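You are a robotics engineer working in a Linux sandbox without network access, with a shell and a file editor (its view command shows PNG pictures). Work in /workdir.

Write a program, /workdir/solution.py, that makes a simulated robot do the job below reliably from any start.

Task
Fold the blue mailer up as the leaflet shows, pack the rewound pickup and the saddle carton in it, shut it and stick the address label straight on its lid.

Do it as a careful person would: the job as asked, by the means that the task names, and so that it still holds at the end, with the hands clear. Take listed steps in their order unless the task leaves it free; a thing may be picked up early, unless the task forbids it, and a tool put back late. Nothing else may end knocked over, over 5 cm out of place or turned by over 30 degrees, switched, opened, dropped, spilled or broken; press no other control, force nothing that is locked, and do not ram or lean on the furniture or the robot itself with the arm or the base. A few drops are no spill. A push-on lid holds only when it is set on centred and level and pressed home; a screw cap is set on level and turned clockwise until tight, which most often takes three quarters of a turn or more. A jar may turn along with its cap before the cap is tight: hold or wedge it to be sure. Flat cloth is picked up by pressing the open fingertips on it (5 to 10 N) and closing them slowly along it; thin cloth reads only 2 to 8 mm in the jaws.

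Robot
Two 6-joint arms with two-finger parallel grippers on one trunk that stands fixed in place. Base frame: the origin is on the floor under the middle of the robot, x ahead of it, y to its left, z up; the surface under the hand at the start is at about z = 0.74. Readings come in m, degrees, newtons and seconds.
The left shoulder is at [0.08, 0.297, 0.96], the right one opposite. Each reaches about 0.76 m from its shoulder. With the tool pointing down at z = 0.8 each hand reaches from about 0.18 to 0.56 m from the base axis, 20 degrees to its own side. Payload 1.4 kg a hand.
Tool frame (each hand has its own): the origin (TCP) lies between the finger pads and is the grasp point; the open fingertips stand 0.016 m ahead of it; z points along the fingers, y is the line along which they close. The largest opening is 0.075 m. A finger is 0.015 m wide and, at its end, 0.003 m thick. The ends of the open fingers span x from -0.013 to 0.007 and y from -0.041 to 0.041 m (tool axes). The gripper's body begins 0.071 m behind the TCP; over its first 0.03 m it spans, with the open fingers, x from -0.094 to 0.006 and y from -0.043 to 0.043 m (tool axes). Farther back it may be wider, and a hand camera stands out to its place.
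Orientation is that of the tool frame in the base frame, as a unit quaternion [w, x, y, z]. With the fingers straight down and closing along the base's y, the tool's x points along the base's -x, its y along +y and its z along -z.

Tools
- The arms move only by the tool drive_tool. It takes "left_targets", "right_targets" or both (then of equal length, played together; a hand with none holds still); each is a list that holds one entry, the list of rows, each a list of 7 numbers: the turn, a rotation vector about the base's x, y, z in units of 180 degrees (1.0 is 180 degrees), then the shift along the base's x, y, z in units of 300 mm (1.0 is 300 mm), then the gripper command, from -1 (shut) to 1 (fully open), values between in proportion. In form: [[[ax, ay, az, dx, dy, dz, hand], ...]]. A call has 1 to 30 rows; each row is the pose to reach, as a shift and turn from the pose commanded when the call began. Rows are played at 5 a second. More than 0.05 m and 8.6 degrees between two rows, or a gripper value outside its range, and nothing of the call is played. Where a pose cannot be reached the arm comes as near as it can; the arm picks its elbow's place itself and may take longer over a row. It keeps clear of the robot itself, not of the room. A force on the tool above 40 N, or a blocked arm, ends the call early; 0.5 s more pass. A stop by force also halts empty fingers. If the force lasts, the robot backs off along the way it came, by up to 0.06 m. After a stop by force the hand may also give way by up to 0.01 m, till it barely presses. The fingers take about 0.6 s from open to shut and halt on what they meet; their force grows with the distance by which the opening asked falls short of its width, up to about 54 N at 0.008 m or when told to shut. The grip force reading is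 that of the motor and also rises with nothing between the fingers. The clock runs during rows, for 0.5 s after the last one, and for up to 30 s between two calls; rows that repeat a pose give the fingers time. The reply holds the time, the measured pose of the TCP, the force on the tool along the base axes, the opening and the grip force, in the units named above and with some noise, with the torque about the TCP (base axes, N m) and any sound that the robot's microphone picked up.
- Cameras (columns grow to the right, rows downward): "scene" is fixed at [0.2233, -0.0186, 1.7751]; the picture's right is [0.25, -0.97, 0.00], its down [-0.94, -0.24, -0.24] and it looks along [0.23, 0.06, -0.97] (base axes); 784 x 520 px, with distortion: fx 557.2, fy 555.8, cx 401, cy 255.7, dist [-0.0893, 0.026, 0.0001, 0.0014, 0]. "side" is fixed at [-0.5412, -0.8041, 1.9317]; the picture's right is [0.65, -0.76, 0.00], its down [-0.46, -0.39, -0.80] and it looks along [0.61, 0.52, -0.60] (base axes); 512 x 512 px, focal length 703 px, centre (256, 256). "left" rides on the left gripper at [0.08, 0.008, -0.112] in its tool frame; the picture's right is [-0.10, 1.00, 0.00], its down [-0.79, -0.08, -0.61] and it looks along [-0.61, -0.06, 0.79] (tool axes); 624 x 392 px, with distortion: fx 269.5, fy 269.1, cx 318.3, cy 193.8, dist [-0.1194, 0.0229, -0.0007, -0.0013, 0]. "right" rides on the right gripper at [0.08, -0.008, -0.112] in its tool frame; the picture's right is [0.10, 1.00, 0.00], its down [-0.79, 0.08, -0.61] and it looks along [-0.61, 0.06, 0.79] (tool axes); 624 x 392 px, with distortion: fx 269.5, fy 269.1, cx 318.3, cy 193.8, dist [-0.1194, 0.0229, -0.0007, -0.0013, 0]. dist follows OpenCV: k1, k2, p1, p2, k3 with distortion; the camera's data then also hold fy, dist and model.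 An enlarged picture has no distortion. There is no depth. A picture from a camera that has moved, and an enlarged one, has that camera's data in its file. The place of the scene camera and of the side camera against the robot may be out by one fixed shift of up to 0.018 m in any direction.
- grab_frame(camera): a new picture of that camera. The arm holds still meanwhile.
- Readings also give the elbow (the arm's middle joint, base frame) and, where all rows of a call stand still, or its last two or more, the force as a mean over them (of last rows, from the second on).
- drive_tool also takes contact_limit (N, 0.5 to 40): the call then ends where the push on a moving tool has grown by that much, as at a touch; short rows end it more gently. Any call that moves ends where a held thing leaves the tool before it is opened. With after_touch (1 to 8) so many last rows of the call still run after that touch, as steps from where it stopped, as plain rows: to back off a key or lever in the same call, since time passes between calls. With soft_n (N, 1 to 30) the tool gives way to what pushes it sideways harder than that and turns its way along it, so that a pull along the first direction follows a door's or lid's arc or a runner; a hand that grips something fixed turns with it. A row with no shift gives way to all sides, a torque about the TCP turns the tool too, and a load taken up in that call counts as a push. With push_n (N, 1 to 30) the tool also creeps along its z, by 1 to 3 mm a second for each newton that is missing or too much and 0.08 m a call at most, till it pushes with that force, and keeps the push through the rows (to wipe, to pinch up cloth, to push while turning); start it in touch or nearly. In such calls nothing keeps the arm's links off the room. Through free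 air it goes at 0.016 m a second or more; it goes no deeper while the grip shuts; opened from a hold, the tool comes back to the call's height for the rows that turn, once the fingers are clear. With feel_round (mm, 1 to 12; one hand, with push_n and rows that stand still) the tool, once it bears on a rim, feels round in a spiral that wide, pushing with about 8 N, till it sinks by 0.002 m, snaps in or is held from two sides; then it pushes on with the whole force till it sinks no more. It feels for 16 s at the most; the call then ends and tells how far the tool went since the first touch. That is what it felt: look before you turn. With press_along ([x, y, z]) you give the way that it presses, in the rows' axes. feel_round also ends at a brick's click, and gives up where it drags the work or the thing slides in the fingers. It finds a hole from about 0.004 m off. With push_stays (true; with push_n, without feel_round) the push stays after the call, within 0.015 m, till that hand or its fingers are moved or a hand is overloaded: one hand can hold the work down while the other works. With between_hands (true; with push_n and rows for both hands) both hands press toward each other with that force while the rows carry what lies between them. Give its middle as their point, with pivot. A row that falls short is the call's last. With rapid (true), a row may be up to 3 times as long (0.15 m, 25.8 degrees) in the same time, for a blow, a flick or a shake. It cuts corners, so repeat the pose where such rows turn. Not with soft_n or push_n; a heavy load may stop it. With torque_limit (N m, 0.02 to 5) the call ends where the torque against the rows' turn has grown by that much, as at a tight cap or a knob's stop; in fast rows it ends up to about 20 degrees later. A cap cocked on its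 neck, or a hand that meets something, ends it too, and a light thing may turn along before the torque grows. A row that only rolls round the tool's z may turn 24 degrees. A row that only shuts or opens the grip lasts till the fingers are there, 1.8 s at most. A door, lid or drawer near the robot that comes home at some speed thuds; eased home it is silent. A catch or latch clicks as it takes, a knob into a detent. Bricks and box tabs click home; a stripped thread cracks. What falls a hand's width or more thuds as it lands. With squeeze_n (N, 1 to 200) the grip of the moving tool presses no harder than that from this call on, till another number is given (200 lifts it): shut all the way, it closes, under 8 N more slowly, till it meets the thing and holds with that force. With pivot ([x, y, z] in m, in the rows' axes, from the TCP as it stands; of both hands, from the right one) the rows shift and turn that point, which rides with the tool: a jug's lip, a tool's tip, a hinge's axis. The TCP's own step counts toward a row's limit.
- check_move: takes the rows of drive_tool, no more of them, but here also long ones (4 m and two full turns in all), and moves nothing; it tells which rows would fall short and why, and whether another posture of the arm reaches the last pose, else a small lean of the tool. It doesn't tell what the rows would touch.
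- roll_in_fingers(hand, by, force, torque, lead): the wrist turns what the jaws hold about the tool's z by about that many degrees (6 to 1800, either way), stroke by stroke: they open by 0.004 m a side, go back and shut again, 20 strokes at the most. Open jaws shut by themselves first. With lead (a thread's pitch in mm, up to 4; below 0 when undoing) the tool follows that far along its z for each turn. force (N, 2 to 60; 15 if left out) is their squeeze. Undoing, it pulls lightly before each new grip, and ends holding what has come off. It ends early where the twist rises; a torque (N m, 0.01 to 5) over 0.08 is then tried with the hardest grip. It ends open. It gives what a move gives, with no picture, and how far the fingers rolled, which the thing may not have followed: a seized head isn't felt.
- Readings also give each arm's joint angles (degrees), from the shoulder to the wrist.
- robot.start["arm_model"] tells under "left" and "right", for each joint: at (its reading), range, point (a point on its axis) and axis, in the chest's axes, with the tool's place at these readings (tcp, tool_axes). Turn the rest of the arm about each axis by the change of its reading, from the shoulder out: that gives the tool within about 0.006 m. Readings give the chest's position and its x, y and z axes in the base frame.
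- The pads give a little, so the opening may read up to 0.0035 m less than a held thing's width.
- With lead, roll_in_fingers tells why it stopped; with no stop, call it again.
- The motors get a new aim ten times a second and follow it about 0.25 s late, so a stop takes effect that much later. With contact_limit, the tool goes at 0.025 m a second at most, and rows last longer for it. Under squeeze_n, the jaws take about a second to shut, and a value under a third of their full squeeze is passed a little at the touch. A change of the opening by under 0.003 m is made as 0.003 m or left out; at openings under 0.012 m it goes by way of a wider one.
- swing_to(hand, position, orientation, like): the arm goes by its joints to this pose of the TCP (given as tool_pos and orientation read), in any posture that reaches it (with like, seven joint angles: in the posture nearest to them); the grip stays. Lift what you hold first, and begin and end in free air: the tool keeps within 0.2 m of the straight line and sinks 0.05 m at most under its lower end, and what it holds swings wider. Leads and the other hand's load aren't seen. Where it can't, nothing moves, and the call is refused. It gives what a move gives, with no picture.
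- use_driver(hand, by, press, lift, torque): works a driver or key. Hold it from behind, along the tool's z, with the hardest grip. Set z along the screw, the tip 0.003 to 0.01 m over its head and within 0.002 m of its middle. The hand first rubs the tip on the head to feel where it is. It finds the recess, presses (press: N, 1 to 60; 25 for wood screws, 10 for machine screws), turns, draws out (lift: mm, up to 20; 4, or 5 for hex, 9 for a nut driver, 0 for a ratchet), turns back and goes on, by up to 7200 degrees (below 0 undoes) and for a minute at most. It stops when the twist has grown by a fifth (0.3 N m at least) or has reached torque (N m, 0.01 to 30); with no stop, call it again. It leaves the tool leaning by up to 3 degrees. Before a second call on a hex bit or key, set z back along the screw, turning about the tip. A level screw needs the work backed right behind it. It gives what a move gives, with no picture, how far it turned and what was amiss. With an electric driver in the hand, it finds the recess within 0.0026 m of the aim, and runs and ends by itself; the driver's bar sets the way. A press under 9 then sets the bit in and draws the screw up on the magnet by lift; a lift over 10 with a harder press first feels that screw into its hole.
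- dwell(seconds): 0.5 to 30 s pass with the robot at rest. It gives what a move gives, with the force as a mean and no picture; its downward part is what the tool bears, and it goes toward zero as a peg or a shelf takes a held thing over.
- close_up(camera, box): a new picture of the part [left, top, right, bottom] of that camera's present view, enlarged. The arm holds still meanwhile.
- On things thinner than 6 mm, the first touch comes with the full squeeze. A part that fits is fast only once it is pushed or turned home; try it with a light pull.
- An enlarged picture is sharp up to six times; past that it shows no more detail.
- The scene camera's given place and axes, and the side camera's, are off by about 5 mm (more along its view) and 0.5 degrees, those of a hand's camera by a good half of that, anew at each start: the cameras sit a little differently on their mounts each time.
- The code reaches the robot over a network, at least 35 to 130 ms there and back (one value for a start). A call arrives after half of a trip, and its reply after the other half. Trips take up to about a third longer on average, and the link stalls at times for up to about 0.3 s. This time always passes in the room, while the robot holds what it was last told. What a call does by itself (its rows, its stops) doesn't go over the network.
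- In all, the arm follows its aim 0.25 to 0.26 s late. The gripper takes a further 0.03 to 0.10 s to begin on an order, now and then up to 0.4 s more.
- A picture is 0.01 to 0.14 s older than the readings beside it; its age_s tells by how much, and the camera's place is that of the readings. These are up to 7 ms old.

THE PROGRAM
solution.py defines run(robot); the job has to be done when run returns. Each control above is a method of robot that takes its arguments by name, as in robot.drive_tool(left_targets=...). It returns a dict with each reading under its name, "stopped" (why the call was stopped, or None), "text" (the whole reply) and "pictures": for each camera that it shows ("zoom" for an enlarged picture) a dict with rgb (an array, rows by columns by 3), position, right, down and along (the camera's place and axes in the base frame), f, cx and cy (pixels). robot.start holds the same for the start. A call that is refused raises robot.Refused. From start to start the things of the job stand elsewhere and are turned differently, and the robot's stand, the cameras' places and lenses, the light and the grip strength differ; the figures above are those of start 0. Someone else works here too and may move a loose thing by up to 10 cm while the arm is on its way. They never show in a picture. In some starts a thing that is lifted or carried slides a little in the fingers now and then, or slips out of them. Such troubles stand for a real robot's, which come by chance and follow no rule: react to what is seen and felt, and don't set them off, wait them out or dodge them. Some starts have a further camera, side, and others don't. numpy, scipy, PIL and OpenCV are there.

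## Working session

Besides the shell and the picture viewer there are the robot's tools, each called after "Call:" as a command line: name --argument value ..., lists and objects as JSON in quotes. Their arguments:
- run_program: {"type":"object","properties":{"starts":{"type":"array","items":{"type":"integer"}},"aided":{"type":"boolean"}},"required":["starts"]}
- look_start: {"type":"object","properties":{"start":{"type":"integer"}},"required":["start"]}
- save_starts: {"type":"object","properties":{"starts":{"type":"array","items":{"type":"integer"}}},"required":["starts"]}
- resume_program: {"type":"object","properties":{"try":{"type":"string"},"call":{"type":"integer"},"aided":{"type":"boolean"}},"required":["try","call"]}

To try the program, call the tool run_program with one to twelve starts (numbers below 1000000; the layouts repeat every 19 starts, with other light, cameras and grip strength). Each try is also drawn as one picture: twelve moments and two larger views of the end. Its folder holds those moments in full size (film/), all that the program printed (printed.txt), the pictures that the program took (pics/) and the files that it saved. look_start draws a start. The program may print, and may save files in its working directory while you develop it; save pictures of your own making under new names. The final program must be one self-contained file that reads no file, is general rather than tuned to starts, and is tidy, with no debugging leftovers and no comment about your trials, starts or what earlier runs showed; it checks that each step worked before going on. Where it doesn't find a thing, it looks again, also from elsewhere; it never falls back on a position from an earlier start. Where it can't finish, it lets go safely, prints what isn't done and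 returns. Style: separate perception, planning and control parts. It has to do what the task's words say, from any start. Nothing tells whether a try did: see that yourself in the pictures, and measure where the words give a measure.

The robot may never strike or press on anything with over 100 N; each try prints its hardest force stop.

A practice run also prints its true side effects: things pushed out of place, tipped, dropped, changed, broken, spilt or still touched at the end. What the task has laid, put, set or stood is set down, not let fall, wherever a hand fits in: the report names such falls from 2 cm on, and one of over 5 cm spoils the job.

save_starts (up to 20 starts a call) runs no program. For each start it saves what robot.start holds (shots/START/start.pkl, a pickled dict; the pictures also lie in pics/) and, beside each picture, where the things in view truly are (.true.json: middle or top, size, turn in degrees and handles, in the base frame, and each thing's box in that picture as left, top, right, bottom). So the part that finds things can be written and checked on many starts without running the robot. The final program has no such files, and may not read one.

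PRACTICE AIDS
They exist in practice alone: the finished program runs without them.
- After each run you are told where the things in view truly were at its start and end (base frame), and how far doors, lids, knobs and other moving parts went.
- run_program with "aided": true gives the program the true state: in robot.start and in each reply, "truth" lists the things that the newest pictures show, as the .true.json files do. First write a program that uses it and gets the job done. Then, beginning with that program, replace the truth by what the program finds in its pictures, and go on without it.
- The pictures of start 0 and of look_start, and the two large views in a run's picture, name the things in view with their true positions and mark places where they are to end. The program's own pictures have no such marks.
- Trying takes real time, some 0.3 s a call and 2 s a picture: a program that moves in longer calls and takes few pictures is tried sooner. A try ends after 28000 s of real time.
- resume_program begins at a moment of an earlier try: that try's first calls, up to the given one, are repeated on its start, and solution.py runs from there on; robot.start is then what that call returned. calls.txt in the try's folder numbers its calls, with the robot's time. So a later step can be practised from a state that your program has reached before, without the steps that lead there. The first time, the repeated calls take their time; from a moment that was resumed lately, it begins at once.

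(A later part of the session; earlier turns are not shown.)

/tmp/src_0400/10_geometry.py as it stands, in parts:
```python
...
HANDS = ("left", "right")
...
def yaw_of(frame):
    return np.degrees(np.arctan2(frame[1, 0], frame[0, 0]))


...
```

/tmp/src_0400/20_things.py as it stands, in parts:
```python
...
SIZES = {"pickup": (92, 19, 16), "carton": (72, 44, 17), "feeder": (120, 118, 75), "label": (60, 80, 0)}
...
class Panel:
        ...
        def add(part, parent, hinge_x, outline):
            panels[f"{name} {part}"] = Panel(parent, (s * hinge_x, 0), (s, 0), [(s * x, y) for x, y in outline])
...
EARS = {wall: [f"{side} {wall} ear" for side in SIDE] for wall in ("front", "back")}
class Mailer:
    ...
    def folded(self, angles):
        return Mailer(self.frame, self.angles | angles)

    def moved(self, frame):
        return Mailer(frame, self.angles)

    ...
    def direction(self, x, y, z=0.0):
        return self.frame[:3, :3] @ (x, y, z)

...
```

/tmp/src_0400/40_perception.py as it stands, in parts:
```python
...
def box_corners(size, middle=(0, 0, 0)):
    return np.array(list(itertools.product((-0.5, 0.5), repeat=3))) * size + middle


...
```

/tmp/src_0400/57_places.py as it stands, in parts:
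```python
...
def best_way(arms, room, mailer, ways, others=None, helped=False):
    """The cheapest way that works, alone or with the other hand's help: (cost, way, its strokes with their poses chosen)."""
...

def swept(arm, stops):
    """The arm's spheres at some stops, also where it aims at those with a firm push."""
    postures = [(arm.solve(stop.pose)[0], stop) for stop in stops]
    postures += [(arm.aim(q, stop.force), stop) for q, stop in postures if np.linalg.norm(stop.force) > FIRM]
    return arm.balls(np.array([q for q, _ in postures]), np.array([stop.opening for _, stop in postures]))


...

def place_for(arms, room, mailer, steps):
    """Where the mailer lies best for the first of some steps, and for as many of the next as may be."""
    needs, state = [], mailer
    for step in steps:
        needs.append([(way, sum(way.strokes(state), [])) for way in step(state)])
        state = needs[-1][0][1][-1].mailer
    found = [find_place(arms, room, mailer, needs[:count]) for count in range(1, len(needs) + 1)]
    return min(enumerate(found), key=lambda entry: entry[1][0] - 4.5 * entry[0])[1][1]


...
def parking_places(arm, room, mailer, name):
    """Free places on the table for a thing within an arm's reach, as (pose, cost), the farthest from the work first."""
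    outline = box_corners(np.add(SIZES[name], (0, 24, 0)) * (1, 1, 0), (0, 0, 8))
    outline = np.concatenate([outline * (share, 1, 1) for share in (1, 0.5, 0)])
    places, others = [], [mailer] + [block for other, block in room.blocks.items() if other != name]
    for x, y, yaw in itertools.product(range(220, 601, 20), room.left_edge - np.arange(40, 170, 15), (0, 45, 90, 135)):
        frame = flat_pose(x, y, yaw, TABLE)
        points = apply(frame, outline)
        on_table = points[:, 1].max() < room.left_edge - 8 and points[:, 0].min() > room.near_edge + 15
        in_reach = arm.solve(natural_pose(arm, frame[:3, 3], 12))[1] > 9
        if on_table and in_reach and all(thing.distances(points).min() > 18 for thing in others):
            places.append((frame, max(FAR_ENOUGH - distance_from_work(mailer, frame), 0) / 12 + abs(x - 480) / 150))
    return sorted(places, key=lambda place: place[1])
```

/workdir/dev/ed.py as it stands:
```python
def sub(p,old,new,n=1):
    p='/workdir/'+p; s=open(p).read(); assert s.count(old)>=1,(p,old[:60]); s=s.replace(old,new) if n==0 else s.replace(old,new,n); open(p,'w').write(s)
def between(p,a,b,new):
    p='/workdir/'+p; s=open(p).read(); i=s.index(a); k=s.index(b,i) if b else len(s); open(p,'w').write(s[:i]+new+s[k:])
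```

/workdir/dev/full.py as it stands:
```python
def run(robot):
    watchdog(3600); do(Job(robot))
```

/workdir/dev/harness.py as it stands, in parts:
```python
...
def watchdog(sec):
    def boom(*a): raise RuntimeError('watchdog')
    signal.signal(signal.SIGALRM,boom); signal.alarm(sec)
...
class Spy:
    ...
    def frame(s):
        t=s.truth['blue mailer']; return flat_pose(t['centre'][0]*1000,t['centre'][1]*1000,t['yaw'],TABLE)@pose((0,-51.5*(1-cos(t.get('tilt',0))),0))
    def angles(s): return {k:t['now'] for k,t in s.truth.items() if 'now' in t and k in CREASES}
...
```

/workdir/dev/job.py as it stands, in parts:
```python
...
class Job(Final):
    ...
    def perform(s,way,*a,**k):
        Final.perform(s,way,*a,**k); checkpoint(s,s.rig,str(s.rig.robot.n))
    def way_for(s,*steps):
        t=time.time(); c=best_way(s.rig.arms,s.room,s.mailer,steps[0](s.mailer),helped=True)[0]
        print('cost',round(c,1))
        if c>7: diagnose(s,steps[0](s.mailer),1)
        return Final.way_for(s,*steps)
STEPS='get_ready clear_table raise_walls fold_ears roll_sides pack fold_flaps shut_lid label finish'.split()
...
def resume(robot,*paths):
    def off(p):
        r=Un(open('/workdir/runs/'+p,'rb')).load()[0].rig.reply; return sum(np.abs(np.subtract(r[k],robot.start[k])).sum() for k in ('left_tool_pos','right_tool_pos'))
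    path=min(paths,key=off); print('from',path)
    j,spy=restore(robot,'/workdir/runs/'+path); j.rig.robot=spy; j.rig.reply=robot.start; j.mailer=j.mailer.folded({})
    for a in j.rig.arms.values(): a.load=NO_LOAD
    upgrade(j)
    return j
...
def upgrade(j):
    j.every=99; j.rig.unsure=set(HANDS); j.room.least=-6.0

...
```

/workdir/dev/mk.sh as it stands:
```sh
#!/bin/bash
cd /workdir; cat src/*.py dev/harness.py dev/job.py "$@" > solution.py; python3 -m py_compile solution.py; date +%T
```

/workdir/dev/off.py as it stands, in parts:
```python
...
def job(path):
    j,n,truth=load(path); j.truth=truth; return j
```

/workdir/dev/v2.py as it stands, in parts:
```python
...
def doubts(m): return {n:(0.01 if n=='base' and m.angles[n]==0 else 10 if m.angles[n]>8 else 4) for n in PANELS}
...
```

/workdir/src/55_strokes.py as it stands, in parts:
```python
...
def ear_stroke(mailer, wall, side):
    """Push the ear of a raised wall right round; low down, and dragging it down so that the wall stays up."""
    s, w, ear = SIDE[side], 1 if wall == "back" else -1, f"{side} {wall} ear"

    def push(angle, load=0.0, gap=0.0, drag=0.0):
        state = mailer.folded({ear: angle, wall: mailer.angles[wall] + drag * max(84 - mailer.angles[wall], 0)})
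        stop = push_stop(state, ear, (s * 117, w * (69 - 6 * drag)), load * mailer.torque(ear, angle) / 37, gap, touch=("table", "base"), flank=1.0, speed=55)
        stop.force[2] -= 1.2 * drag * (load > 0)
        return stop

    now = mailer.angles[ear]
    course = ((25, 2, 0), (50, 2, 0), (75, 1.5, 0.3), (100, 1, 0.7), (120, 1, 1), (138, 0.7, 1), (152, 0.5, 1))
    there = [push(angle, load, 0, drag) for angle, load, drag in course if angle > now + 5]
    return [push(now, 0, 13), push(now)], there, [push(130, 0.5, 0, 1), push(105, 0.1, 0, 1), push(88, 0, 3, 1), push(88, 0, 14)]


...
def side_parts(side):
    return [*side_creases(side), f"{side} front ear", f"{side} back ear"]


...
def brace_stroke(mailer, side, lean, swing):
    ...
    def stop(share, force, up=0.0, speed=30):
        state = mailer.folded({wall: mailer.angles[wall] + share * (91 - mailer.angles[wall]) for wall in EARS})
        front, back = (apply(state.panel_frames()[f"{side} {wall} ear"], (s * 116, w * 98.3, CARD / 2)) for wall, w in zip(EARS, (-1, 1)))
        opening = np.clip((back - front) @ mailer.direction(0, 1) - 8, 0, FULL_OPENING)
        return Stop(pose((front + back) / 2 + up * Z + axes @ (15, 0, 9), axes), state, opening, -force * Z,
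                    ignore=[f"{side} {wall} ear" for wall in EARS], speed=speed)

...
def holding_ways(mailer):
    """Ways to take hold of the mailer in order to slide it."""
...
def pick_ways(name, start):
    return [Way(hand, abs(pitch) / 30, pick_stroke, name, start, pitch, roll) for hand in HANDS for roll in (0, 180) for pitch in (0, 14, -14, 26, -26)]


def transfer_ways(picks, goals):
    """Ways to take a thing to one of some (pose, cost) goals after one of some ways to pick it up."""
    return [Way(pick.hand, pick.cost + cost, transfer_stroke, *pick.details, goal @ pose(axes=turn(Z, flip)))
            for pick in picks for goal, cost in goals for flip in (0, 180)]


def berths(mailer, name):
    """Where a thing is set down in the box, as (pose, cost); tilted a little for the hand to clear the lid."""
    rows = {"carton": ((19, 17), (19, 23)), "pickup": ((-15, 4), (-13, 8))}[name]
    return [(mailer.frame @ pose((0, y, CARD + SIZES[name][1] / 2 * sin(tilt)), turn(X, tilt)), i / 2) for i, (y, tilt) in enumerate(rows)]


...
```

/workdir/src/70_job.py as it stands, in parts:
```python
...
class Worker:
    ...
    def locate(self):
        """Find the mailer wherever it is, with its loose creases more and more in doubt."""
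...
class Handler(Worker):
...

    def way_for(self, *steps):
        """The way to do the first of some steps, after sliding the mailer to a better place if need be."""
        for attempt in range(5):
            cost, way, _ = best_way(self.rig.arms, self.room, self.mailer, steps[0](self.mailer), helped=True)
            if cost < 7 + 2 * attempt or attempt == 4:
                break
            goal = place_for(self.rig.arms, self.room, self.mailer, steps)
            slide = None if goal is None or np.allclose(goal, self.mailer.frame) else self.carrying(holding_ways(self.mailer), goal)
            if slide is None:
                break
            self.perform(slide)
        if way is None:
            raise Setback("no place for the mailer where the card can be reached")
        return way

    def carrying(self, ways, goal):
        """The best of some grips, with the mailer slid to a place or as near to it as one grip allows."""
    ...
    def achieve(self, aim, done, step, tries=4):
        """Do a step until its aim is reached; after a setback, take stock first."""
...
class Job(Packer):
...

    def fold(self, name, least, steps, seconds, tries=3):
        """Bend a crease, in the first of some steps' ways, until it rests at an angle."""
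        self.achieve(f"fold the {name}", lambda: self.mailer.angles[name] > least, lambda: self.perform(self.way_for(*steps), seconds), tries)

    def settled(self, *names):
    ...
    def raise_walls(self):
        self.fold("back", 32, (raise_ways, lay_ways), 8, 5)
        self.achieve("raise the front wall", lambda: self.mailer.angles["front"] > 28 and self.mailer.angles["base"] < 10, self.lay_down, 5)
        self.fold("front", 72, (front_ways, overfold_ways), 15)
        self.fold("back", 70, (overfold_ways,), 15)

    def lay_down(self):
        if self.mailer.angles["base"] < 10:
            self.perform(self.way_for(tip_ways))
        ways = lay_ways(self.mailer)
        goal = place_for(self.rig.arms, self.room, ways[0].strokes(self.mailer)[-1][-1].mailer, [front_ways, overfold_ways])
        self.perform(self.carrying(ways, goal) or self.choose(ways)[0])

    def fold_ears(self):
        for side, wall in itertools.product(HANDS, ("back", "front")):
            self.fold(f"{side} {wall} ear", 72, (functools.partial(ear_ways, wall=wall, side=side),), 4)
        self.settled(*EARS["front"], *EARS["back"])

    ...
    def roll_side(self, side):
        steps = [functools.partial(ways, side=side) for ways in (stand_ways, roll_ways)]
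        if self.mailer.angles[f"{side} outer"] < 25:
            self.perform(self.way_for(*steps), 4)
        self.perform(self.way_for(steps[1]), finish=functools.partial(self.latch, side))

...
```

```bash
cd /workdir && for s in 8 11 5; do echo "=== $s"; grep -v '^\[.*\] [0-9]*/[0-9]* ' runs/094_start$s/log.txt | cut -c1-200 | tail -45; done
```

```text
=== 8
WAY left tip_stroke[-45] (268,-54,-79) 0@-180c113
[86] seen l d[-3,1,-1]y-0 back=45 lbe=6
[90] seen l d[-1,2,-1]y0 base=20 back=35 lbe=6
CK 90 90
r [32, 76, 100, 0, -1] 11 2=platform:-15b47 8=platform:-10b104 9=platform:-46b74 10=platform:-34b47
r [32, 76, 90, 0, -1] 11 2=platform:-15b47 8=platform:-10b104 9=platform:-49b74 10=platform:-36b47
r [32, 76, 100, 22, -1] 11 2=platform:-7b47 8=j2:0 9=j2:-3 10=j2:-3
r [32, 76, 90, 22, -1] 11 2=platform:-7b47 8=j2:0 9=j2:-3 10=j2:-3
Trying again to raise the front wall: no way to reach the card.
[94] seen s d[0,-2,2]y-0 base=18 back=33 lbe=6
r [32, 76, 100, 22, -1] 11 2=platform:-12b47 8=j2:0 9=j2:-3 10=j2:-3
r [32, 76, 90, 22, -1] 11 2=platform:-12b47 8=j2:0 9=j2:-4 10=j2:-3
r [32, 76, 100, 0, -1] 11 1=platform:-8b27 2=platform:-18b47 8=platform:-10b74 9=platform:-44b74 10=platform:-36b47
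r [32, 76, 90, 0, -1] 11 1=platform:-8b27 2=platform:-18b47 8=platform:-10b74 9=platform:-47b74 10=platform:-38b47
Trying again to raise the front wall: no way to reach the card.
[96] seen s d[0,0,0]y-0 base=18 back=33 lbe=6
r [32, 76, 100, 22, -1] 11 2=j2:4 8=j2:0 9=j2:-3 10=j2:-3
r [32, 76, 90, 22, -1] 11 2=j2:4 8=j2:0 9=j2:-3 10=j2:-3
r [32, 76, 100, 0, -1] 11 1=platform:-10b27 2=platform:-19b47 8=platform:-10b74 9=platform:-44b74 10=platform:-36b47
r [32, 76, 90, 0, -1] 11 1=platform:-10b27 2=platform:-19b47 8=platform:-10b74 9=platform:-47b74 10=platform:-38b47
Trying again to raise the front wall: no way to reach the card.
[98] seen s d[0,0,0]y0 base=18 back=32 lbe=6
r [32, 76, 100, 22, -1] 11 2=j2:4 8=j2:0 9=j2:-3 10=j2:-3
r [32, 76, 90, 22, -1] 11 2=j2:4 8=j2:0 9=j2:-3 10=j2:-3
r [32, 76, 100, 0, -1] 11 1=platform:-10b27 2=platform:-20b47 8=platform:-10b74 9=platform:-44b74 10=platform:-36b47
r [32, 76, 90, 0, -1] 11 1=platform:-10b27 2=platform:-20b47 8=platform:-10b74 9=platform:-47b74 10=platform:-38b47
Trying again to raise the front wall: no way to reach the card.
[100] seen s d[0,0,0]y-0 base=18 back=32 lbe=6
r [32, 76, 100, 22, -1] 11 2=j2:4 8=j2:0 9=j2:-3 10=j2:-3
r [32, 76, 90, 22, -1] 11 2=j2:4 8=j2:0 9=j2:-3 10=j2:-3
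r [32, 76, 100, 0, -1] 11 1=platform:-10b27 2=platform:-20b47 8=platform:-10b74 9=platform:-44b74 10=platform:-36b47
r [32, 76, 90, 0, -1] 11 1=platform:-10b27 2=platform:-20b47 8=platform:-10b74 9=platform:-47b74 10=platform:-38b47
Trying again to raise the front wall: no way to reach the card.
[102] seen s d[0,0,0]y0 base=18 back=32 lbe=6
  File "solution.py", line 2803, in do
    print('=====',name); getattr(j,name)(); checkpoint(j,j.rig,name); marks.append(f'{name}:{j.rig.robot.n}')
                         ~~~~~~~~~~~~~~~^^
  File "solution.py", line 2500, in raise_walls
    self.achieve("raise the front wall", lambda: self.mailer.angles["front"] > 28 and self.mailer.angles["base"] < 10, self.lay_down, 5)
    ~~~~~~~~~~~~^^^^^^^^^^^^^^^^^^^^^^^^^^^^^^^^^^^^^^^^^^^^^^^^^^^^^^^^^^^^^^^^^^^^^^^^^^^^^^^^^^^^^^^^^^^^^^^^^^^^^^^^^^^^^^^^^^^^^^^^
  File "solution.py", line 2384, in achieve
    raise Trouble(f"could not {aim}")
<run_path>.Trouble: could not raise the front wall

CK fail 102
=== 11
[269] seen l d[31,10,3]y-5 front=92 back=90 li=79?7!70
CK 269 269
cost 4.3
[276] seen r d[0,-3,0]y0 front=87 back=78 li=79?7
[277] pin 36@-50c-17  r[29,8,1] e[4,-10,-6] F[0,-2,21] o0.0 M[0,0]y-0t0 back=80/90 front=85/92
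WAY left stand_stroke['left',-1] (382,-120,-95) 57@-168c-82 59@-168c-81 61@-168c-81 62@-157c-73
[279] seen l d[3,-2,-3]y0 front=84 back=77 li=77!70
[284] UNSEEN l d[0,0,0]y-0 front=84 back=77 lo=50?12!0 lt=10?12!4 li=20?12!70
[285] seen s d[-6,3,3]y0 front=86 back=77 lo=16!0 lt=25?9!4 li=39?9!70
CK 285 285
cost 3.3
WAY right brace_stroke['right',42,-15] (383,-117,-95) 42@-15c165
[288] seen r d[-2,2,1]y-1 front=86 back=78 lo=16!0 lt=25?9!4 li=39?9!70
WAY left roll_stroke['left',-1] (385,-116,-96) 62@-157c-73 64@-146c-63 49@-122c-66 40@-90c-90
[293] seen l d[7,0,-4]y1 front=87 back=82 lt=25!4 li=51!70
[322] seen l d[28,13,3]y-11 front=92 back=86 lo=86 lt=74?9 li=92?9!70
CK 322 322
cost inf
l ['left', -1] 14 6.1
WAY left strokes[] (394,-152,-106)->(400,-120,-100) 22@-178c180 22@-174c-177 22@-171c-174
[326] seen l d[-5,3,-1]y-1 front=86 back=80 lo=89!1 lt=74?9!4 li=92?9!70
[330] UNSEEN l d[0,0,0]y0 front=86 back=80 lo=89!1 lt=74?9!4 li=92?9!70
[331] seen s d[3,0,0]y-0 front=86 back=77 lo=89!1 lt=75?8!4 li=92?8!70
CK 331 331
WAY right brace_stroke['right',42,0] (399,-123,-100) 42@0c-180
[333] seen r d[-4,1,0]y-1 front=87 back=77 lo=89!1 lt=79?6 li=98
WAY left roll_stroke['left',-1] (400,-119,-101) 64@-146c-63 64@-146c-63 49@-122c-66 40@-90c-90
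[337] seen l d[7,-3,-2]y2 front=90 back=82 lo=92!1 lt=82 li=97
[357] seen l d[0,0,2]y0 front=90 back=83 lo=90!0 lt=92?7 li=98
CK 357 357
cost inf
l ['left', -1] 14 0=lo:-10b60 1=lo:-7b47 2=lw:-11b74 3=lfe:-7b27
Trying again to latch the left wall: no place for the mailer where the card can be reached.
[364] seen s d[-3,1,0]y-0 front=85 back=79 lo=92 lt=90 li=97
  File "solution.py", line 2803, in do
    print('=====',name); getattr(j,name)(); checkpoint(j,j.rig,name); marks.append(f'{name}:{j.rig.robot.n}')
                         ~~~~~~~~~~~~~~~^^
  File "solution.py", line 2518, in roll_sides
    self.achieve(f"latch the {side} wall", lambda: f"{side} inner" in self.fast, functools.partial(self.roll_side, side))
    ~~~~~~~~~~~~^^^^^^^^^^^^^^^^^^^^^^^^^^^^^^^^^^^^^^^^^^^^^^^^^^^^^^^^^^^^^^^^^^^^^^^^^^^^^^^^^^^^^^^^^^^^^^^^^^^^^^^^^
  File "solution.py", line 2384, in achieve
    raise Trouble(f"could not {aim}")
<run_path>.Trouble: could not latch the left wall

CK fail 364
=== 5
[197] seen r d[-3,-1,0]y-0 front=78 back=65 lo=52 lt=8?7 li=20?7
WAY left roll_stroke['left',-1] (426,100,-81) 62@-157c-73 64@-146c-63 49@-122c-66 40@-90c-90
[201] seen l d[2,0,-1]y1 front=84 back=83 lo=52 lt=9!4 li=22!27
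  !![203] stopped in row 30 (left hand): the held thing left the tool; the commanded pose is now the measured one ['stopped in row 30 (left hand): the held thing left the tool; the commanded pose is n
[229] seen l d[2,3,5]y-2 OFF[-11,-6]y4 front=92 back=88 lo=80 lt=14?7!38 li=84?6 ro=3!9
CK 229 229
cost 6.2
WAY right brace_stroke['right',42,0] (429,95,-83) 42@-0c180
[233] seen r d[-7,-5,-4]y2 front=87 back=79 lo=84!55 lt=17!35 li=87!75
WAY left roll_stroke['left',-1] (423,102,-80) 62@-157c-73 64@-146c-63 49@-122c-66 40@-90c-90
[239] seen l d[3,-3,1]y1 front=90 back=84 lo=83!54 lt=17!35 li=87!75
  !![248] stopped in row 4 (left hand): the force on the tool passed its limit at 41 N (the readings are from after the stop); the commanded pose is now the measured one ['stopped in row 4 (left hand)
  !![256] stopped in row 3 (left hand): the force on the tool passed its limit at 44 N (the readings are from after the stop); the commanded pose is now the measured one ['stopped in row 3 (left hand)
[264] seen l d[-47,2,4]y-1 front=77 back=78 lo=33!48 lt=92 li=96!75
CK 264 264
cost inf
l ['left', -1] 14 3.1
WAY right strokes[] (414,145,-79)->(440,120,-70) 26@-30c5 26@-25c10 26@-20c15
[270] seen r d[-1,3,-5]y-1 front=78 back=78 lo=44 lt=90 li=96!75
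[274] seen r d[0,5,-1]y-1 front=76 back=78 lo=48 lt=88 li=96!75
CK 274 274
WAY right brace_stroke['right',42,0] (444,122,-71) 42@-0c180
[276] seen r d[-1,0,0]y0 front=77 back=77 lo=49 lt=87 li=94
WAY left roll_stroke['left',-1] (444,122,-70) 60@-180c-90 64@-146c-63 49@-122c-66 40@-90c-90
[280] seen l d[-1,-7,1]y2 front=92 back=89 lo=56!80 lt=87!30 li=94!75
[300] UNSEEN l d[0,0,0]y-0 front=92 back=89 lo=90?12!55 lt=90!31 li=94!74
[301] seen s d[22,-6,0]y7 OFF[-7,-2]y0 front=91 back=89 lo=57 lt=92!31 li=98!74
CK 301 301
cost inf
l ['left', -1] 14 3=lw:-9b60 4=lw:-11b60 5=lw:-9b74
WAY left strokes[] (440,98,-62)->(440,80,-80) 22@-178c180 22@173c170 22@164c161
[305] seen l d[-18,-12,0]y2 front=88 back=79 lo=57 lt=92!31 li=98!74
Trying again to latch the left wall: the mailer has moved.
[309] seen s d[0,3,-1]y-1 front=84 back=79 lo=52 lt=81!31 li=86!74
  File "solution.py", line 2803, in do
    print('=====',name); getattr(j,name)(); checkpoint(j,j.rig,name); marks.append(f'{name}:{j.rig.robot.n}')
                         ~~~~~~~~~~~~~~~^^
  File "solution.py", line 2518, in roll_sides
    self.achieve(f"latch the {side} wall", lambda: f"{side} inner" in self.fast, functools.partial(self.roll_side, side))
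    ~~~~~~~~~~~~^^^^^^^^^^^^^^^^^^^^^^^^^^^^^^^^^^^^^^^^^^^^^^^^^^^^^^^^^^^^^^^^^^^^^^^^^^^^^^^^^^^^^^^^^^^^^^^^^^^^^^^^^
  File "solution.py", line 2384, in achieve
    raise Trouble(f"could not {aim}")
<run_path>.Trouble: could not latch the left wall

CK fail 309
```

```bash
cd /workdir && sed -n '/===== fold_ears/,/WAY left roll_stroke/p' runs/094_start11/log.txt | cut -c1-220
```

```text
===== fold_ears
cost 2.3
[161] seen r d[0,1,-1]y0 front=86 back=79 lbe=8 rfe=0!-8
[162] pin 24@-30c2  r[49,-9,1] e[4,-9,-4] F[0,-2,21] o0.0 M[-1,0]y0t0 rfe=-8/0
WAY left ear_stroke['back','left'] (368,-81,-100) 36@170c-51 36@-170c-50 48@-150c-50 48@-150c-50
[164] seen l d[-1,0,-1]y-0 front=86 back=79 lbe=7 rfe=0!-8
[165] 2/2 l[-119,58,15] e[-1,-1,-3] F[0,3,-1] o0.0 M[0,0]y0t0 rfe=-8/0
[166] 7/7 l[-55,27,4] e[-6,-4,-11] F[0,1,-1] o0.0 M[0,0]y0t0 lfe=-8/0 lbe=135/152 rfe=-8/0 back=73/84
[168] 4/4 l[-101,20,23] e[1,1,-2] F[1,1,-1] o0.0 M[0,0]y0t0 lfe=-8/0 lbe=74/88 rfe=-8/0 back=61/79
[169] seen l d[1,-2,1]y1 front=85 back=59 lfe=0!-8 lbe=77 rfe=0!-8
CK 169 169
cost 1.2
WAY left ear_stroke['front','left'] (365,-81,-100) 24@-150c-25 24@180c-24
[171] seen l d[2,-1,1]y1 front=86 back=59 lfe=0!-8 lbe=76 rfe=0!-8
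[172] 2/2 l[-116,-62,19] e[1,-1,1] F[1,-1,1] o0.0 M[-1,1]y-0t0 lfe=-5/0 rfe=-8/0
[173] 7/7 l[-72,-55,6] e[-21,-26,-8] F[-7,-2,5] o0.0 M[1,3]y-2t1 lfe=31/152 rfe=-8/0 front=100/86
[175] 4/4 l[-102,-29,16] e[1,-12,-6] F[0,-1,0] o0.0 M[1,7]y-4t0 lfe=22/88 rfe=-8/0 front=96/86
[176] seen l d[-2,10,-1]y-4 front=92!96 back=59 lfe=88?12!22 lbe=77 rfe=0!-8
CK 176 176
cost 4.8
[180] seen l d[0,7,1]y-4 front=89 back=62 lfe=86?11!15 lbe=75 rfe=0!-8
[181] pin 24@-146c-179  l[-30,-11,0] e[-5,-11,-6] F[0,1,22] o0.0 M[2,1]y-0t0 lfe=15/88 rfe=-8/0 front=85/92
WAY right ear_stroke['back','right'] (380,-84,-107) 48@30c-81 48@-0c-105 60@-20c-111 48@-15c-110
[183] seen r d[0,0,-1]y-0 front=89 back=62 lfe=86?11!15 lbe=74
[184] 2/2 r[119,65,10] e[2,-1,-4] F[0,2,-1] o0.0 M[1,0]y-0t0 lfe=15/86
[185] 7/7 r[52,30,12] e[2,-1,-3] F[1,0,1] o0.0 M[1,0]y-0t0 lfe=15/86 rbe=151/152 rfe=-8/0 back=75/84
[187] 4/4 r[100,26,32] e[0,-2,-2] F[-1,-1,0] o0.0 M[1,0]y-0t0 lfe=15/86 rbe=87/88 rfe=-8/0 back=72/62
[188] seen r d[1,0,2]y-0 front=89 back=71 lfe=86?11!15 lbe=74 rfe=0!-8 rbe=85
CK 188 188
cost 2.3
[191] seen l d[0,2,-1]y-1 front=86 back=72 lfe=15 lbe=75 rfe=0!-8 rbe=85
[192] pin 12@-134c180  l[-49,-5,0] e[-4,-5,-4] F[1,-2,23] o0.0 M[0,-1]y0t0 lfe=15/86 rfe=-8/0
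WAY right ear_stroke['front','right'] (382,-85,-108) 36@10c-129 24@-0c-156
[194] seen r d[-2,-2,1]y0 front=86 back=71 lfe=15 lbe=75 rfe=0!-8 rbe=85
[195] 2/2 r[118,-69,17] e[1,-4,0] F[1,-1,2] o0.0 M[1,1]y0t0 rfe=-5/0
[196] 7/7 r[55,-36,9] e[5,-7,-5] F[1,2,-2] o0.0 M[1,1]y0t0 rfe=161/152 front=81/86
[198] 4/4 r[102,-16,20] e[-1,1,-2] F[-1,1,-2] o0.0 M[1,1]y0t0 rfe=94/88 front=81/86
[199] seen r d[-1,2,0]y0 front=82 back=75 lfe=15 lbe=75 rfe=86!94 rbe=85
CK 199 199
CK fold_ears 199
===== roll_sides
cost 1.7
WAY left pry_stroke['leftinner',(-204.3,-22),64,0,-1] (383,-82,-108) 7@180c-90
[203] seen r d[4,0,-1]y-0 front=82 back=71
[204] pin 12@-45c-22  r[45,-5,1] e[0,-5,-3] F[0,0,21] o0.0 M[-1,0]y0t0 
[206] seen l d[1,-2,-2]y-0 front=81 back=71
[207] 4/4 l[-179,-23,2] e[-1,-1,-1] F[-8,-1,2] o43.7 M[-1,1]y0t0 
[214] push 8.0N l[-138,-22,51] e[11,0,-3] F[-3,0,1] o43.3 M[-1,1]y0t0 li=60/40 lt=16/22
[215] 1/1 l[-155,-22,65] e[1,0,-3] F[0,4,-1] o42.9 M[-1,1]y0t0 li=29/18 lt=3/8
[216] seen l d[0,1,2]y0 front=80 back=72 lt=10?8!3 li=24?8!29
CK 216 216
WAY left stand_stroke['left',-1] (381,-87,-108) 65@-135c-55 66@-135c-55 63@-146c-64 62@-157c-73
[218] UNSEEN l d[0,0,0]y-0 front=80 back=72 lt=10?8!3 li=24?8!29
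[219] seen s d[-2,0,1]y0 front=82 back=72 lt=9?7!3 li=24?7!29
[220] 2/2 l[-193,2,11] e[0,2,3] F[-1,1,1] o0.0 M[1,0]y-0t0 li=29/15 lt=3/7
[221] 6/6 l[-62,-3,71] e[5,-3,0] F[-1,1,0] o0.0 M[1,0]y-0t0 lt=2/52 lo=0/90 front=69/82
[223] 2/2 l[-138,1,67] e[1,1,2] F[1,-1,0] o0.0 M[1,0]y-0t0 li=46/20 lt=2/10 lo=0/50 front=69/82
[224] seen l d[0,-3,-4]y-1 front=69 back=69 lt=20?8!2 li=31?8!46
CK 224 224
cost inf
l ['left', -1] 14 4.9
WAY left strokes[] (379,-84,-108)->(380,-80,-90) 26@-149c174 26@-140c-176 26@-131c-167
[228] seen l d[1,4,3]y1 front=69 back=72 lt=20?8!2 li=31?8!46
[229] 4/4 l[-29,-59,43] e[1,2,2] F[-1,-2,0] o2.7 M[2,1]y-0t1 li=46/31 lt=2/20 front=75/76
[230] 3/3 l[-12,-73,43] e[3,-2,0] F[-2,-1,1] o2.7 M[4,-4]y-1t1 li=46/31 lt=2/20
[231] 4/4 l[-44,-74,76] e[1,1,-2] F[0,0,0] o44.5 M[3,-3]y-1t0 li=46/31 lt=2/20 front=76/69
[232] seen l d[4,-1,-1]y-0 front=77 back=71 lt=20?8!2 li=31?8!46
CK 232 232
WAY right brace_stroke['right',42,0] (379,-84,-90) 42@0c180
[234] seen r d[-1,-1,1]y0 front=78 back=71 lt=20?8 li=31?8
[235] 2/2 r[69,0,57] e[3,-3,-3] F[1,-1,4] o52.1 M[0,0]y-0t0 
[236] 3/3 r[70,-2,46] e[4,-2,-5] F[0,1,12] o20.1 M[0,0]y-0t0 back=84/91 front=87/91
WAY left roll_stroke['left',-1] (378,-83,-90) 61@-168c-81 64@-146c-63 43@-108c-77 40@-90c-90
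```

```bash
cd /workdir && cp -r src /tmp/src_0455 && python3 - <<'E'
import sys; sys.path.insert(0,'dev')
from ed import *
P='src/57_places.py'
sub(P,'''    outline = box_corners(np.add(SIZES[name], (0, 24, 0)) * (1, 1, 0), (0, 0, 8))
    outline = np.concatenate([outline * (share, 1, 1) for share in (1, 0.5, 0)])
''','''    length, width, _ = SIZES[name]
    outline = list(itertools.product(np.linspace(-length / 2, length / 2, 5), np.linspace(-width / 2 - 12, width / 2 + 12, 4), [8]))
''')
sub(P,'''def swept(arm, stops):''','''def best_first_way(arms, room, mailer, steps):
    """The best way to do the first of some steps that are done in one place, after the cost of the hardest of them."""
    cost, way, strokes = best_way(arms, room, mailer, steps[0](mailer), helped=True)
    if way and steps[1:]:
        cost = max(cost, best_first_way(arms, room, sum(strokes, [])[-1].mailer, steps[1:])[0])
    return cost, way


def swept(arm, stops):''')
sub(P,'''def place_for(arms, room, mailer, steps):
    """Where the mailer lies best for the first of some steps, and for as many of the next as may be."""''','''def place_for(arms, room, mailer, steps, together=1):
    """Where the mailer lies best for the first few of some steps, and for as many of the next as may be."""''')
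sub(P,'''key=lambda entry: entry[1][0] - 4.5 * entry[0])[1][1]''','''key=lambda entry: entry[1][0] - 4.5 * entry[0] + 100 * (entry[0] + 1 < together))[1][1]''')
P='src/70_job.py'
sub(P,'''    def way_for(self, *steps):
        """The way to do the first of some steps, after sliding the mailer to a better place if need be."""
        for attempt in range(5):
            cost, way, _ = best_way(self.rig.arms, self.room, self.mailer, steps[0](self.mailer), helped=True)
            if cost < 7 + 2 * attempt or attempt == 4:
                break
            goal = place_for(self.rig.arms, self.room, self.mailer, steps)
''','''    def way_for(self, *steps, together=1):
        """The way to do the first of some steps, after sliding the mailer if need be to where the first few can be done."""
        for attempt in range(5):
            cost, way = best_first_way(self.rig.arms, self.room, self.mailer, steps[:together])
            if cost < 7 + 2 * attempt or attempt == 4:
                break
            goal = place_for(self.rig.arms, self.room, self.mailer, steps, together)
''')
sub(P,'''    def fold(self, name, least, steps, seconds, tries=3):
        """Bend a crease, in the first of some steps' ways, until it rests at an angle."""
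        self.achieve(f"fold the {name}", lambda: self.mailer.angles[name] > least, lambda: self.perform(self.way_for(*steps), seconds), tries)
''','''    def fold(self, name, least, steps, seconds, together=1):
        """Bend a crease, in the first of some steps' ways, until it is seen to rest at an angle."""
        def step():
            self.perform(self.way_for(*steps, together=together), seconds)
            if self.doubts[name] > 9:
                self.locate()

        self.achieve(f"fold the {name}", lambda: self.mailer.angles[name] > least, step, 5)
''')
sub(P,'''(raise_ways, lay_ways), 8, 5)''','''(raise_ways, lay_ways), 8, together=2)''')
sub(P,'''        if self.mailer.angles["base"] < 10:
            self.perform(self.way_for(tip_ways))
''','''        if self.mailer.angles["base"] < 10:
            self.perform(self.way_for(tip_ways, lay_ways, together=2))
''')
sub(P,'''        for side, wall in itertools.product(HANDS, ("back", "front")):
            self.fold(''','''        for _, side, wall in itertools.product(range(2), HANDS, ("back", "front")):
            self.fold(''')
sub(P,'''        if self.mailer.angles[f"{side} outer"] < 25:
            self.perform(self.way_for(*steps), 4)
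''','''        self.fold(f"{side} outer", 25, steps, 4)
''')
P='src/55_strokes.py'
sub(P,'''for pitch in (0, 14, -14, 26, -26)]''','''for pitch in (0, 14, -14, 26, -26, 38, -38)]''')
sub(P,'''state, opening, -force * Z,
                    ignore=[f"{side} {wall} ear" for wall in EARS], speed=speed)''','''state, opening, force * mailer.direction(-s / 10, 0, -1),
                    ignore=[f"{side} {wall} ear" for wall in EARS], speed=speed)''')
E
sed -i 's/def way_for(s,\*steps):/def way_for(s,*steps,**k):/; s/return Final.way_for(s,\*steps)/return Final.way_for(s,*steps,**k)/' dev/job.py
grep -h "WAY left ear_stroke\['front'" -A1 runs/094_start*/log.txt runs/084_start*/log.txt | grep seen | cut -c1-100; grep -h "WAY left ear_stroke\['back'" -A1 runs/094_start*/log.txt | grep seen | cut -c1-100
```

```text
[130] seen l d[1,-1,-1]y-1 front=84 back=61 lbe=81
[171] seen l d[2,-1,1]y1 front=86 back=59 lfe=0!-8 lbe=76 rfe=0!-8
[156] seen l d[1,-1,0]y-0 front=84 back=65 lbe=89?7!76 rbe=6
[141] seen l d[1,-2,1]y-0 front=83 back=64 lbe=75
[124] seen l d[-1,-1,-1]y-0 front=84 back=76 lbe=85
[160] seen l d[2,-4,-1]y-0 front=82 back=74 lbe=89 rbe=10
[146] seen l d[0,-1,0]y-0 front=83 back=66 lbe=90?7!77 rbe=6
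[133] seen l d[2,-1,0]y0 front=85 back=70 lfe=0!-7 lbe=88 rfe=0!-7 rbe=4
[141] seen l d[1,-1,1]y0 front=83 back=64 lbe=80
[136] seen l d[1,-1,0]y-0 front=83 back=62 lbe=81
[134] seen l d[5,-1,0]y-1 front=84 back=68 lbe=89?8!79
[127] seen l d[2,0,1]y0 front=83 back=62 lbe=74
[124] seen l d[-1,-2,0]y-0 front=82 back=73 lbe=87
[123] seen l d[4,-2,0]y-0 front=83 back=79 lbe=6
[164] seen l d[-1,0,-1]y-0 front=86 back=79 lbe=7 rfe=0!-8
[149] seen l d[-1,-1,-2]y-0 front=85 back=79 lbe=9 rbe=6
[134] seen l d[2,-3,-4]y-0 front=83 back=79 lbe=7
[117] seen l d[2,2,1]y-0 front=85 back=78 lbe=4
[142] seen l d[-1,-5,-2]y0 front=83 back=79 lbe=8 rbe=8
[139] seen l d[3,-1,0]y-0 front=84 back=79 lbe=7 rbe=6
[126] seen l d[1,-1,-1]y0 front=85 back=79 rfe=0!-7 rbe=4
[134] seen l d[3,1,-3]y-0 front=82 back=79 lbe=7
```

```bash
cd /workdir && python3 - <<'E'
import sys; sys.path.insert(0,'dev')
from ed import *
P='src/55_strokes.py'
sub(P,'''    """Push the ear of a raised wall right round; low down, and dragging it down so that the wall stays up."""
''','''    """Push the ear of a raised wall right round; low down, and dragging it down so that the wall stays up.

    The ear of a wall that is all but upright is first dragged up, or it would dig into the side flap."""
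''')
sub(P,'''    now = mailer.angles[ear]
    course = ((25, 2, 0), (50, 2, 0), (75, 1.5, 0.3), (100, 1, 0.7), (120, 1, 1), (138, 0.7, 1), (152, 0.5, 1))
''','''    now, up = mailer.angles[ear], np.clip((mailer.angles[wall] - 80) / 6, 0, 1)
    course = ((25, 2, -up), (50, 2, -up), (75, 1.5, 0.3 - up), (100, 1, 0.7), (120, 1, 1), (138, 0.7, 1), (152, 0.5, 1))
''')
E
cat > dev/r.py <<'E'
def run(robot):
    watchdog(900)
    j=resume(robot,'094_start11/ck_169.pkl','094_start11/ck_176.pkl'); j.every=1
    j.doubts['left front ear']=12.; j.locate()
    j.fold_ears()
E
dev/mk.sh dev/r.py
cat > /tmp/o1.py <<'E'
import sys,time; sys.path.insert(0,'/workdir/dev')
from off import *
j=job('094_start8/ck_clear_table.pkl'); upgrade(j); A=j.rig.arms
print(j.mailer.frame[:2,3],yaw_of(j.mailer.frame))
t=time.time(); print(best_first_way(A,j.room,j.mailer,(raise_ways,lay_ways))[0],best_first_way(A,j.room,j.mailer,(raise_ways,))[0],time.time()-t)
g=place_for(A,j.room,j.mailer,(raise_ways,lay_ways),2); print(g[:2,3],yaw_of(g),time.time()-t)
m=j.mailer.moved(g); print(best_first_way(A,j.room,m,(raise_ways,lay_ways))[0],best_first_way(A,j.room,m,(raise_ways,))[0])
w=j.carrying(holding_ways(j.mailer),g); print(w and w.strokes(j.mailer)[-1][-1].mailer.frame[:2,3])
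j=job('094_start5/ck_fold_ears.pkl'); upgrade(j); A=j.rig.arms
print({k:(v[:2,3],yaw_of(v)) for k,v in j.things.items()})
j.mailer=j.mailer.folded(dict.fromkeys(side_parts('left')+side_parts('right')+['front','back'],90))
picks=j.picks('carton'); print([(w.hand,w.details[2:]) for w in picks])
step=lambda m: transfer_ways(picks,berths(m,'carton'))
print(best_first_way(A,j.room,j.mailer,(step,))[0]); g=place_for(A,j.room,j.mailer,(step,)); print(g)
E
python3 /tmp/o1.py
```

```text
04:52:25
[266.7 -51. ] -78.94810675813433
inf 5.769675460592849 3.8163516521453857
[320.  40.] -80.0 36.72653770446777
2.1844223951535824 2.1844223951535824
[320.  40.]
{'leaflet': (array([639. , -85.5]), np.float64(-89.5)), 'feeder': (array([ 542.9, -231. ]), np.float64(-95.00000000000001)), 'carton': (array([676.5, 242.3]), np.float64(161.5)), 'pickup': (array([500. , 332.5]), np.float64(0.0))}
[('left', (38, 180))]
inf
[[  0.3   0.9   0.  380. ]
 [ -0.9   0.3   0.   80. ]
 [  0.    0.    1.  740. ]
 [  0.    0.    0.    1. ]]
```

Call:
resume_program --try "094_start11" --call 169 --aided true

```text
start 11: the program ran to its end; ended at 641 s after 91 calls; force stops 0; side effects: ret box is still touched; picture: runs/098_start11/film.png
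truly, at the start (base frame, m): blue mailer middle [0.271, -0.125, 0.741], turned -92.0 degrees; rewound pickup middle [0.471, 0.079, 0.748], turned -150.0 degrees; blue mailer inside top [0.275, -0.125, 0.743], turned -92.0 degrees; saddle carton middle [0.316, 0.155, 0.748], turned 56.0 degrees; address label middle [0.349, -0.418, 0.815], turned -95.0 degrees; blue mailer left inner wall middle [0.276, 0.051, 0.741], turned to -0.0 degrees (shut 90.0, open 0.0); blue mailer left wall top middle [0.275, 0.02, 0.741], turned to -0.0 degrees (shut 90.0, open 0.0); blue mailer left outer wall middle [0.274, -0.012, 0.741], turned to -0.0 degrees (shut 90.0, open 0.0); blue mailer left front ear middle [0.195, -0.02, 0.741], turned to -0.0 degrees (shut 90.0, open 0.0); blue mailer right wall top middle [0.266, -0.27, 0.741], turned to -0.0 degrees (shut 90.0, open 0.0); blue mailer right outer wall middle [0.267, -0.237, 0.741], turned to -0.0 degrees (shut 90.0, open 0.0); blue mailer left back ear middle [0.353, -0.025, 0.741], turned to 0.0 degrees (shut 90.0, open 0.0); blue mailer right inner wall middle [0.265, -0.301, 0.741], turned to -0.0 degrees (shut 90.0, open 0.0); blue mailer right back ear middle [0.346, -0.23, 0.741], turned to 0.0 degrees (shut 90.0, open 0.0); blue mailer right front ear middle [0.188, -0.225, 0.741], turned to -0.0 degrees (shut 90.0, open 0.0); blue mailer right lid wing middle [0.427, -0.223, 0.741], turned to 0.0 degrees (shut 90.0, open 0.0)
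truly, at the end (base frame, m): blue mailer middle [0.376, -0.076, 0.741], turned -102.0 degrees; rewound pickup middle [0.573, 0.204, 0.748], turned -178.0 degrees; blue mailer inside top [0.38, -0.077, 0.743], turned -102.0 degrees; saddle carton middle [0.495, 0.172, 0.748], turned 47.0 degrees; address label middle [0.349, -0.418, 0.815], turned -95.0 degrees; blue mailer right front ear middle [0.326, -0.147, 0.773], turned to 91.2 degrees (shut 90.0, open 0.0); blue mailer right outer wall middle [0.353, -0.186, 0.742], turned to 0.7 degrees (shut 90.0, open 0.0); blue mailer left front ear middle [0.36, 0.01, 0.773], turned to 87.6 degrees (shut 90.0, open 0.0); blue mailer right wall top middle [0.346, -0.218, 0.742], turned to 0.7 degrees (shut 90.0, open 0.0); blue mailer front wall middle [0.321, -0.064, 0.77], turned to 79.5 degrees (shut 90.0, open 0.0); blue mailer right back ear middle [0.398, -0.163, 0.775], turned to 87.5 degrees (shut 90.0, open 0.0); blue mailer left back ear middle [0.433, -0.001, 0.775], turned to 75.1 degrees (shut 90.0, open 0.0); blue mailer back wall middle [0.436, -0.089, 0.769], turned to 71.4 degrees (shut 90.0, open 0.0); blue mailer left outer wall middle [0.4, 0.034, 0.742], turned to 0.1 degrees (shut 90.0, open 0.0); blue mailer right inner wall middle [0.34, -0.249, 0.743], turned to -0.0 degrees (shut 90.0, open 0.0); blue mailer left wall top middle [0.407, 0.066, 0.742], turned to 1.1 degrees (shut 90.0, open 0.0)
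truly, parts that move: blue mailer left inner wall turns from 90 (shut) to 0 (open) degrees: -0 at the start, -0 to -0 on the way, -0 at the end; blue mailer left wall top turns from 90 (shut) to 0 (open) degrees: -0 at the start, -0 to 2.4 on the way, 1.1 at the end; blue mailer left outer wall turns from 90 (shut) to 0 (open) degrees: -0 at the start, -3.2 to 0.3 on the way, 0.1 at the end; blue mailer left front ear turns from 90 (shut) to 0 (open) degrees: -0 at the start, -19.4 to 151.3 on the way, 87.6 at the end; blue mailer right wall top turns from 90 (shut) to 0 (open) degrees: -0 at the start, -0 to 0.8 on the way, 0.7 at the end; blue mailer right outer wall turns from 90 (shut) to 0 (open) degrees: -0 at the start, -0.1 to 1.3 on the way, 0.7 at the end; blue mailer left back ear turns from 90 (shut) to 0 (open) degrees: 0 at the start, -3.8 to 134.8 on the way, 75.1 at the end; blue mailer right inner wall turns from 90 (shut) to 0 (open) degrees: -0 at the start, -0 to -0 on the way, -0 at the end
c-109 36@10c-107 60@-20c-111 48@-15c-110
[228] seen r d[-1,1,0]y0 front=81 back=62 lfe=90 lbe=76
[229] 1/2 r[118,80,7] e[1,1,0] F[1,-2,1] o0.0 M[1,0]y-0t0 
[230] 2/2 r[120,68,10] e[3,0,-3] F[0,4,0] o0.0 M[1,0]y-0t0 
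[231] 1/7 r[116,53,18] e[-1,1,-3] F[1,6,-2] o0.0 M[1,0]y-0t0 rbe=15/25 back=78/62
[232] 2/7 r[107,44,27] e[-3,5,0] F[1,4,0] o0.0 M[1,0]y-0t0 rbe=26/50 rfe=-8/0 back=91/62
[233] 3/7 r[100,37,28] e[5,12,0] F[4,5,0] o0.0 M[1,0]y-0t0 rbe=46/75 rfe=-8/0 rw=13/3 back=92/69
[234] 4/7 r[80,23,21] e[2,5,-2] F[2,0,1] o0.0 M[1,0]y-0t0 rbe=97/100 rfe=-8/0 back=78/77
[235] 5/7 r[64,23,15] e[0,3,-2] F[1,0,2] o0.0 M[1,0]y-0t0 rbe=125/120 rfe=-8/0 back=75/84
[236] 6/7 r[57,24,12] e[2,-1,-4] F[2,-1,1] o0.0 M[1,0]y-0t0 rbe=137/138 rfe=-8/0 back=75/84
[237] 7/7 r[52,30,12] e[3,-1,-3] F[3,0,3] o0.0 M[1,0]y-0t0 rbe=152/152 rfe=-8/0 back=74/84
[239] 1/4 r[61,21,11] e[1,-1,-5] F[0,-1,-1] o0.0 M[1,0]y-0t0 rbe=126/130 rfe=-8/0 back=73/84
[240] 2/4 r[75,13,11] e[2,-4,-6] F[0,0,-1] o0.0 M[1,0]y-0t0 rbe=95/105 rfe=-8/0 back=72/84
[241] 3/4 r[88,15,15] e[-1,-1,-2] F[0,-1,1] o0.0 M[1,0]y-0t0 rbe=88/88 rfe=-8/0 back=71/84
[242] 4/4 r[99,26,31] e[-1,-2,-3] F[0,-1,-3] o0.0 M[1,0]y-0t0 rbe=88/88 rfe=-8/0 back=71/62
[243] seen r d[1,-2,1]y-0 front=81 back=70 lfe=90 lbe=76 rfe=0!-8 rbe=84
CK 243 243
cost 1.9
WAY right ear_stroke['front','right'] (373,-80,-104) 36@10c-129 36@10c-155 24@-0c-156
[245] seen r d[-2,0,0]y-0 front=79 back=68 lfe=90 lbe=76 rfe=0!-8 rbe=85
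[246] 1/2 r[117,-79,15] e[0,1,1] F[0,0,1] o0.0 M[1,0]y0t0 rfe=-8/0
[247] 2/2 r[117,-71,16] e[0,-3,0] F[0,-2,1] o0.0 M[1,0]y0t0 
[248] 1/7 r[117,-48,20] e[0,-2,-1] F[0,-3,1] o0.0 M[1,0]y0t0 rfe=22/25
[249] 2/7 r[109,-33,22] e[0,-2,-1] F[0,-2,-1] o0.0 M[1,0]y0t0 rfe=42/50 front=86/79
[250] 3/7 r[97,-24,22] e[1,-4,0] F[2,-1,0] o0.0 M[1,0]y0t0 rfe=71/75 front=88/81
[251] 4/7 r[82,-19,19] e[2,-3,-1] F[1,0,0] o0.0 M[1,0]y0t0 rfe=100/100 front=84/83
[252] 5/7 r[69,-23,15] e[1,-5,-1] F[2,0,0] o0.0 M[1,0]y0t0 rfe=124/120
[253] 6/7 r[60,-27,13] e[3,-4,-3] F[0,0,0] o0.0 M[1,0]y0t0 rfe=141/138
[254] 7/7 r[55,-35,11] e[4,-5,-4] F[0,1,-1] o0.0 M[1,0]y0t0 rfe=157/152
[256] 1/4 r[62,-24,13] e[1,-3,-3] F[-1,-1,0] o0.0 M[1,0]y0t0 rfe=137/130
[257] 2/4 r[79,-16,13] e[2,-1,-4] F[0,1,-2] o0.0 M[1,0]y0t0 rfe=105/105
[258] 3/4 r[91,-17,14] e[-1,-1,-2] F[-1,0,0] o0.0 M[1,0]y0t0 rfe=91/88
[259] 4/4 r[102,-18,24] e[-1,1,-2] F[-1,1,-2] o0.0 M[1,0]y0t0 rfe=91/88
[260] seen r d[-2,3,-1]y-0 front=80 back=74 lfe=90 lbe=76 rfe=85!91 rbe=85
CK 260 260
```

```bash
cd /workdir && dev/mk.sh dev/full.py && cp -r src /tmp/src_0500 && df -h /workdir | tail -1 && du -sh runs
```

```text
05:00:23
/dev/vda        252G   18G   64G  22% /
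16G	runs
```

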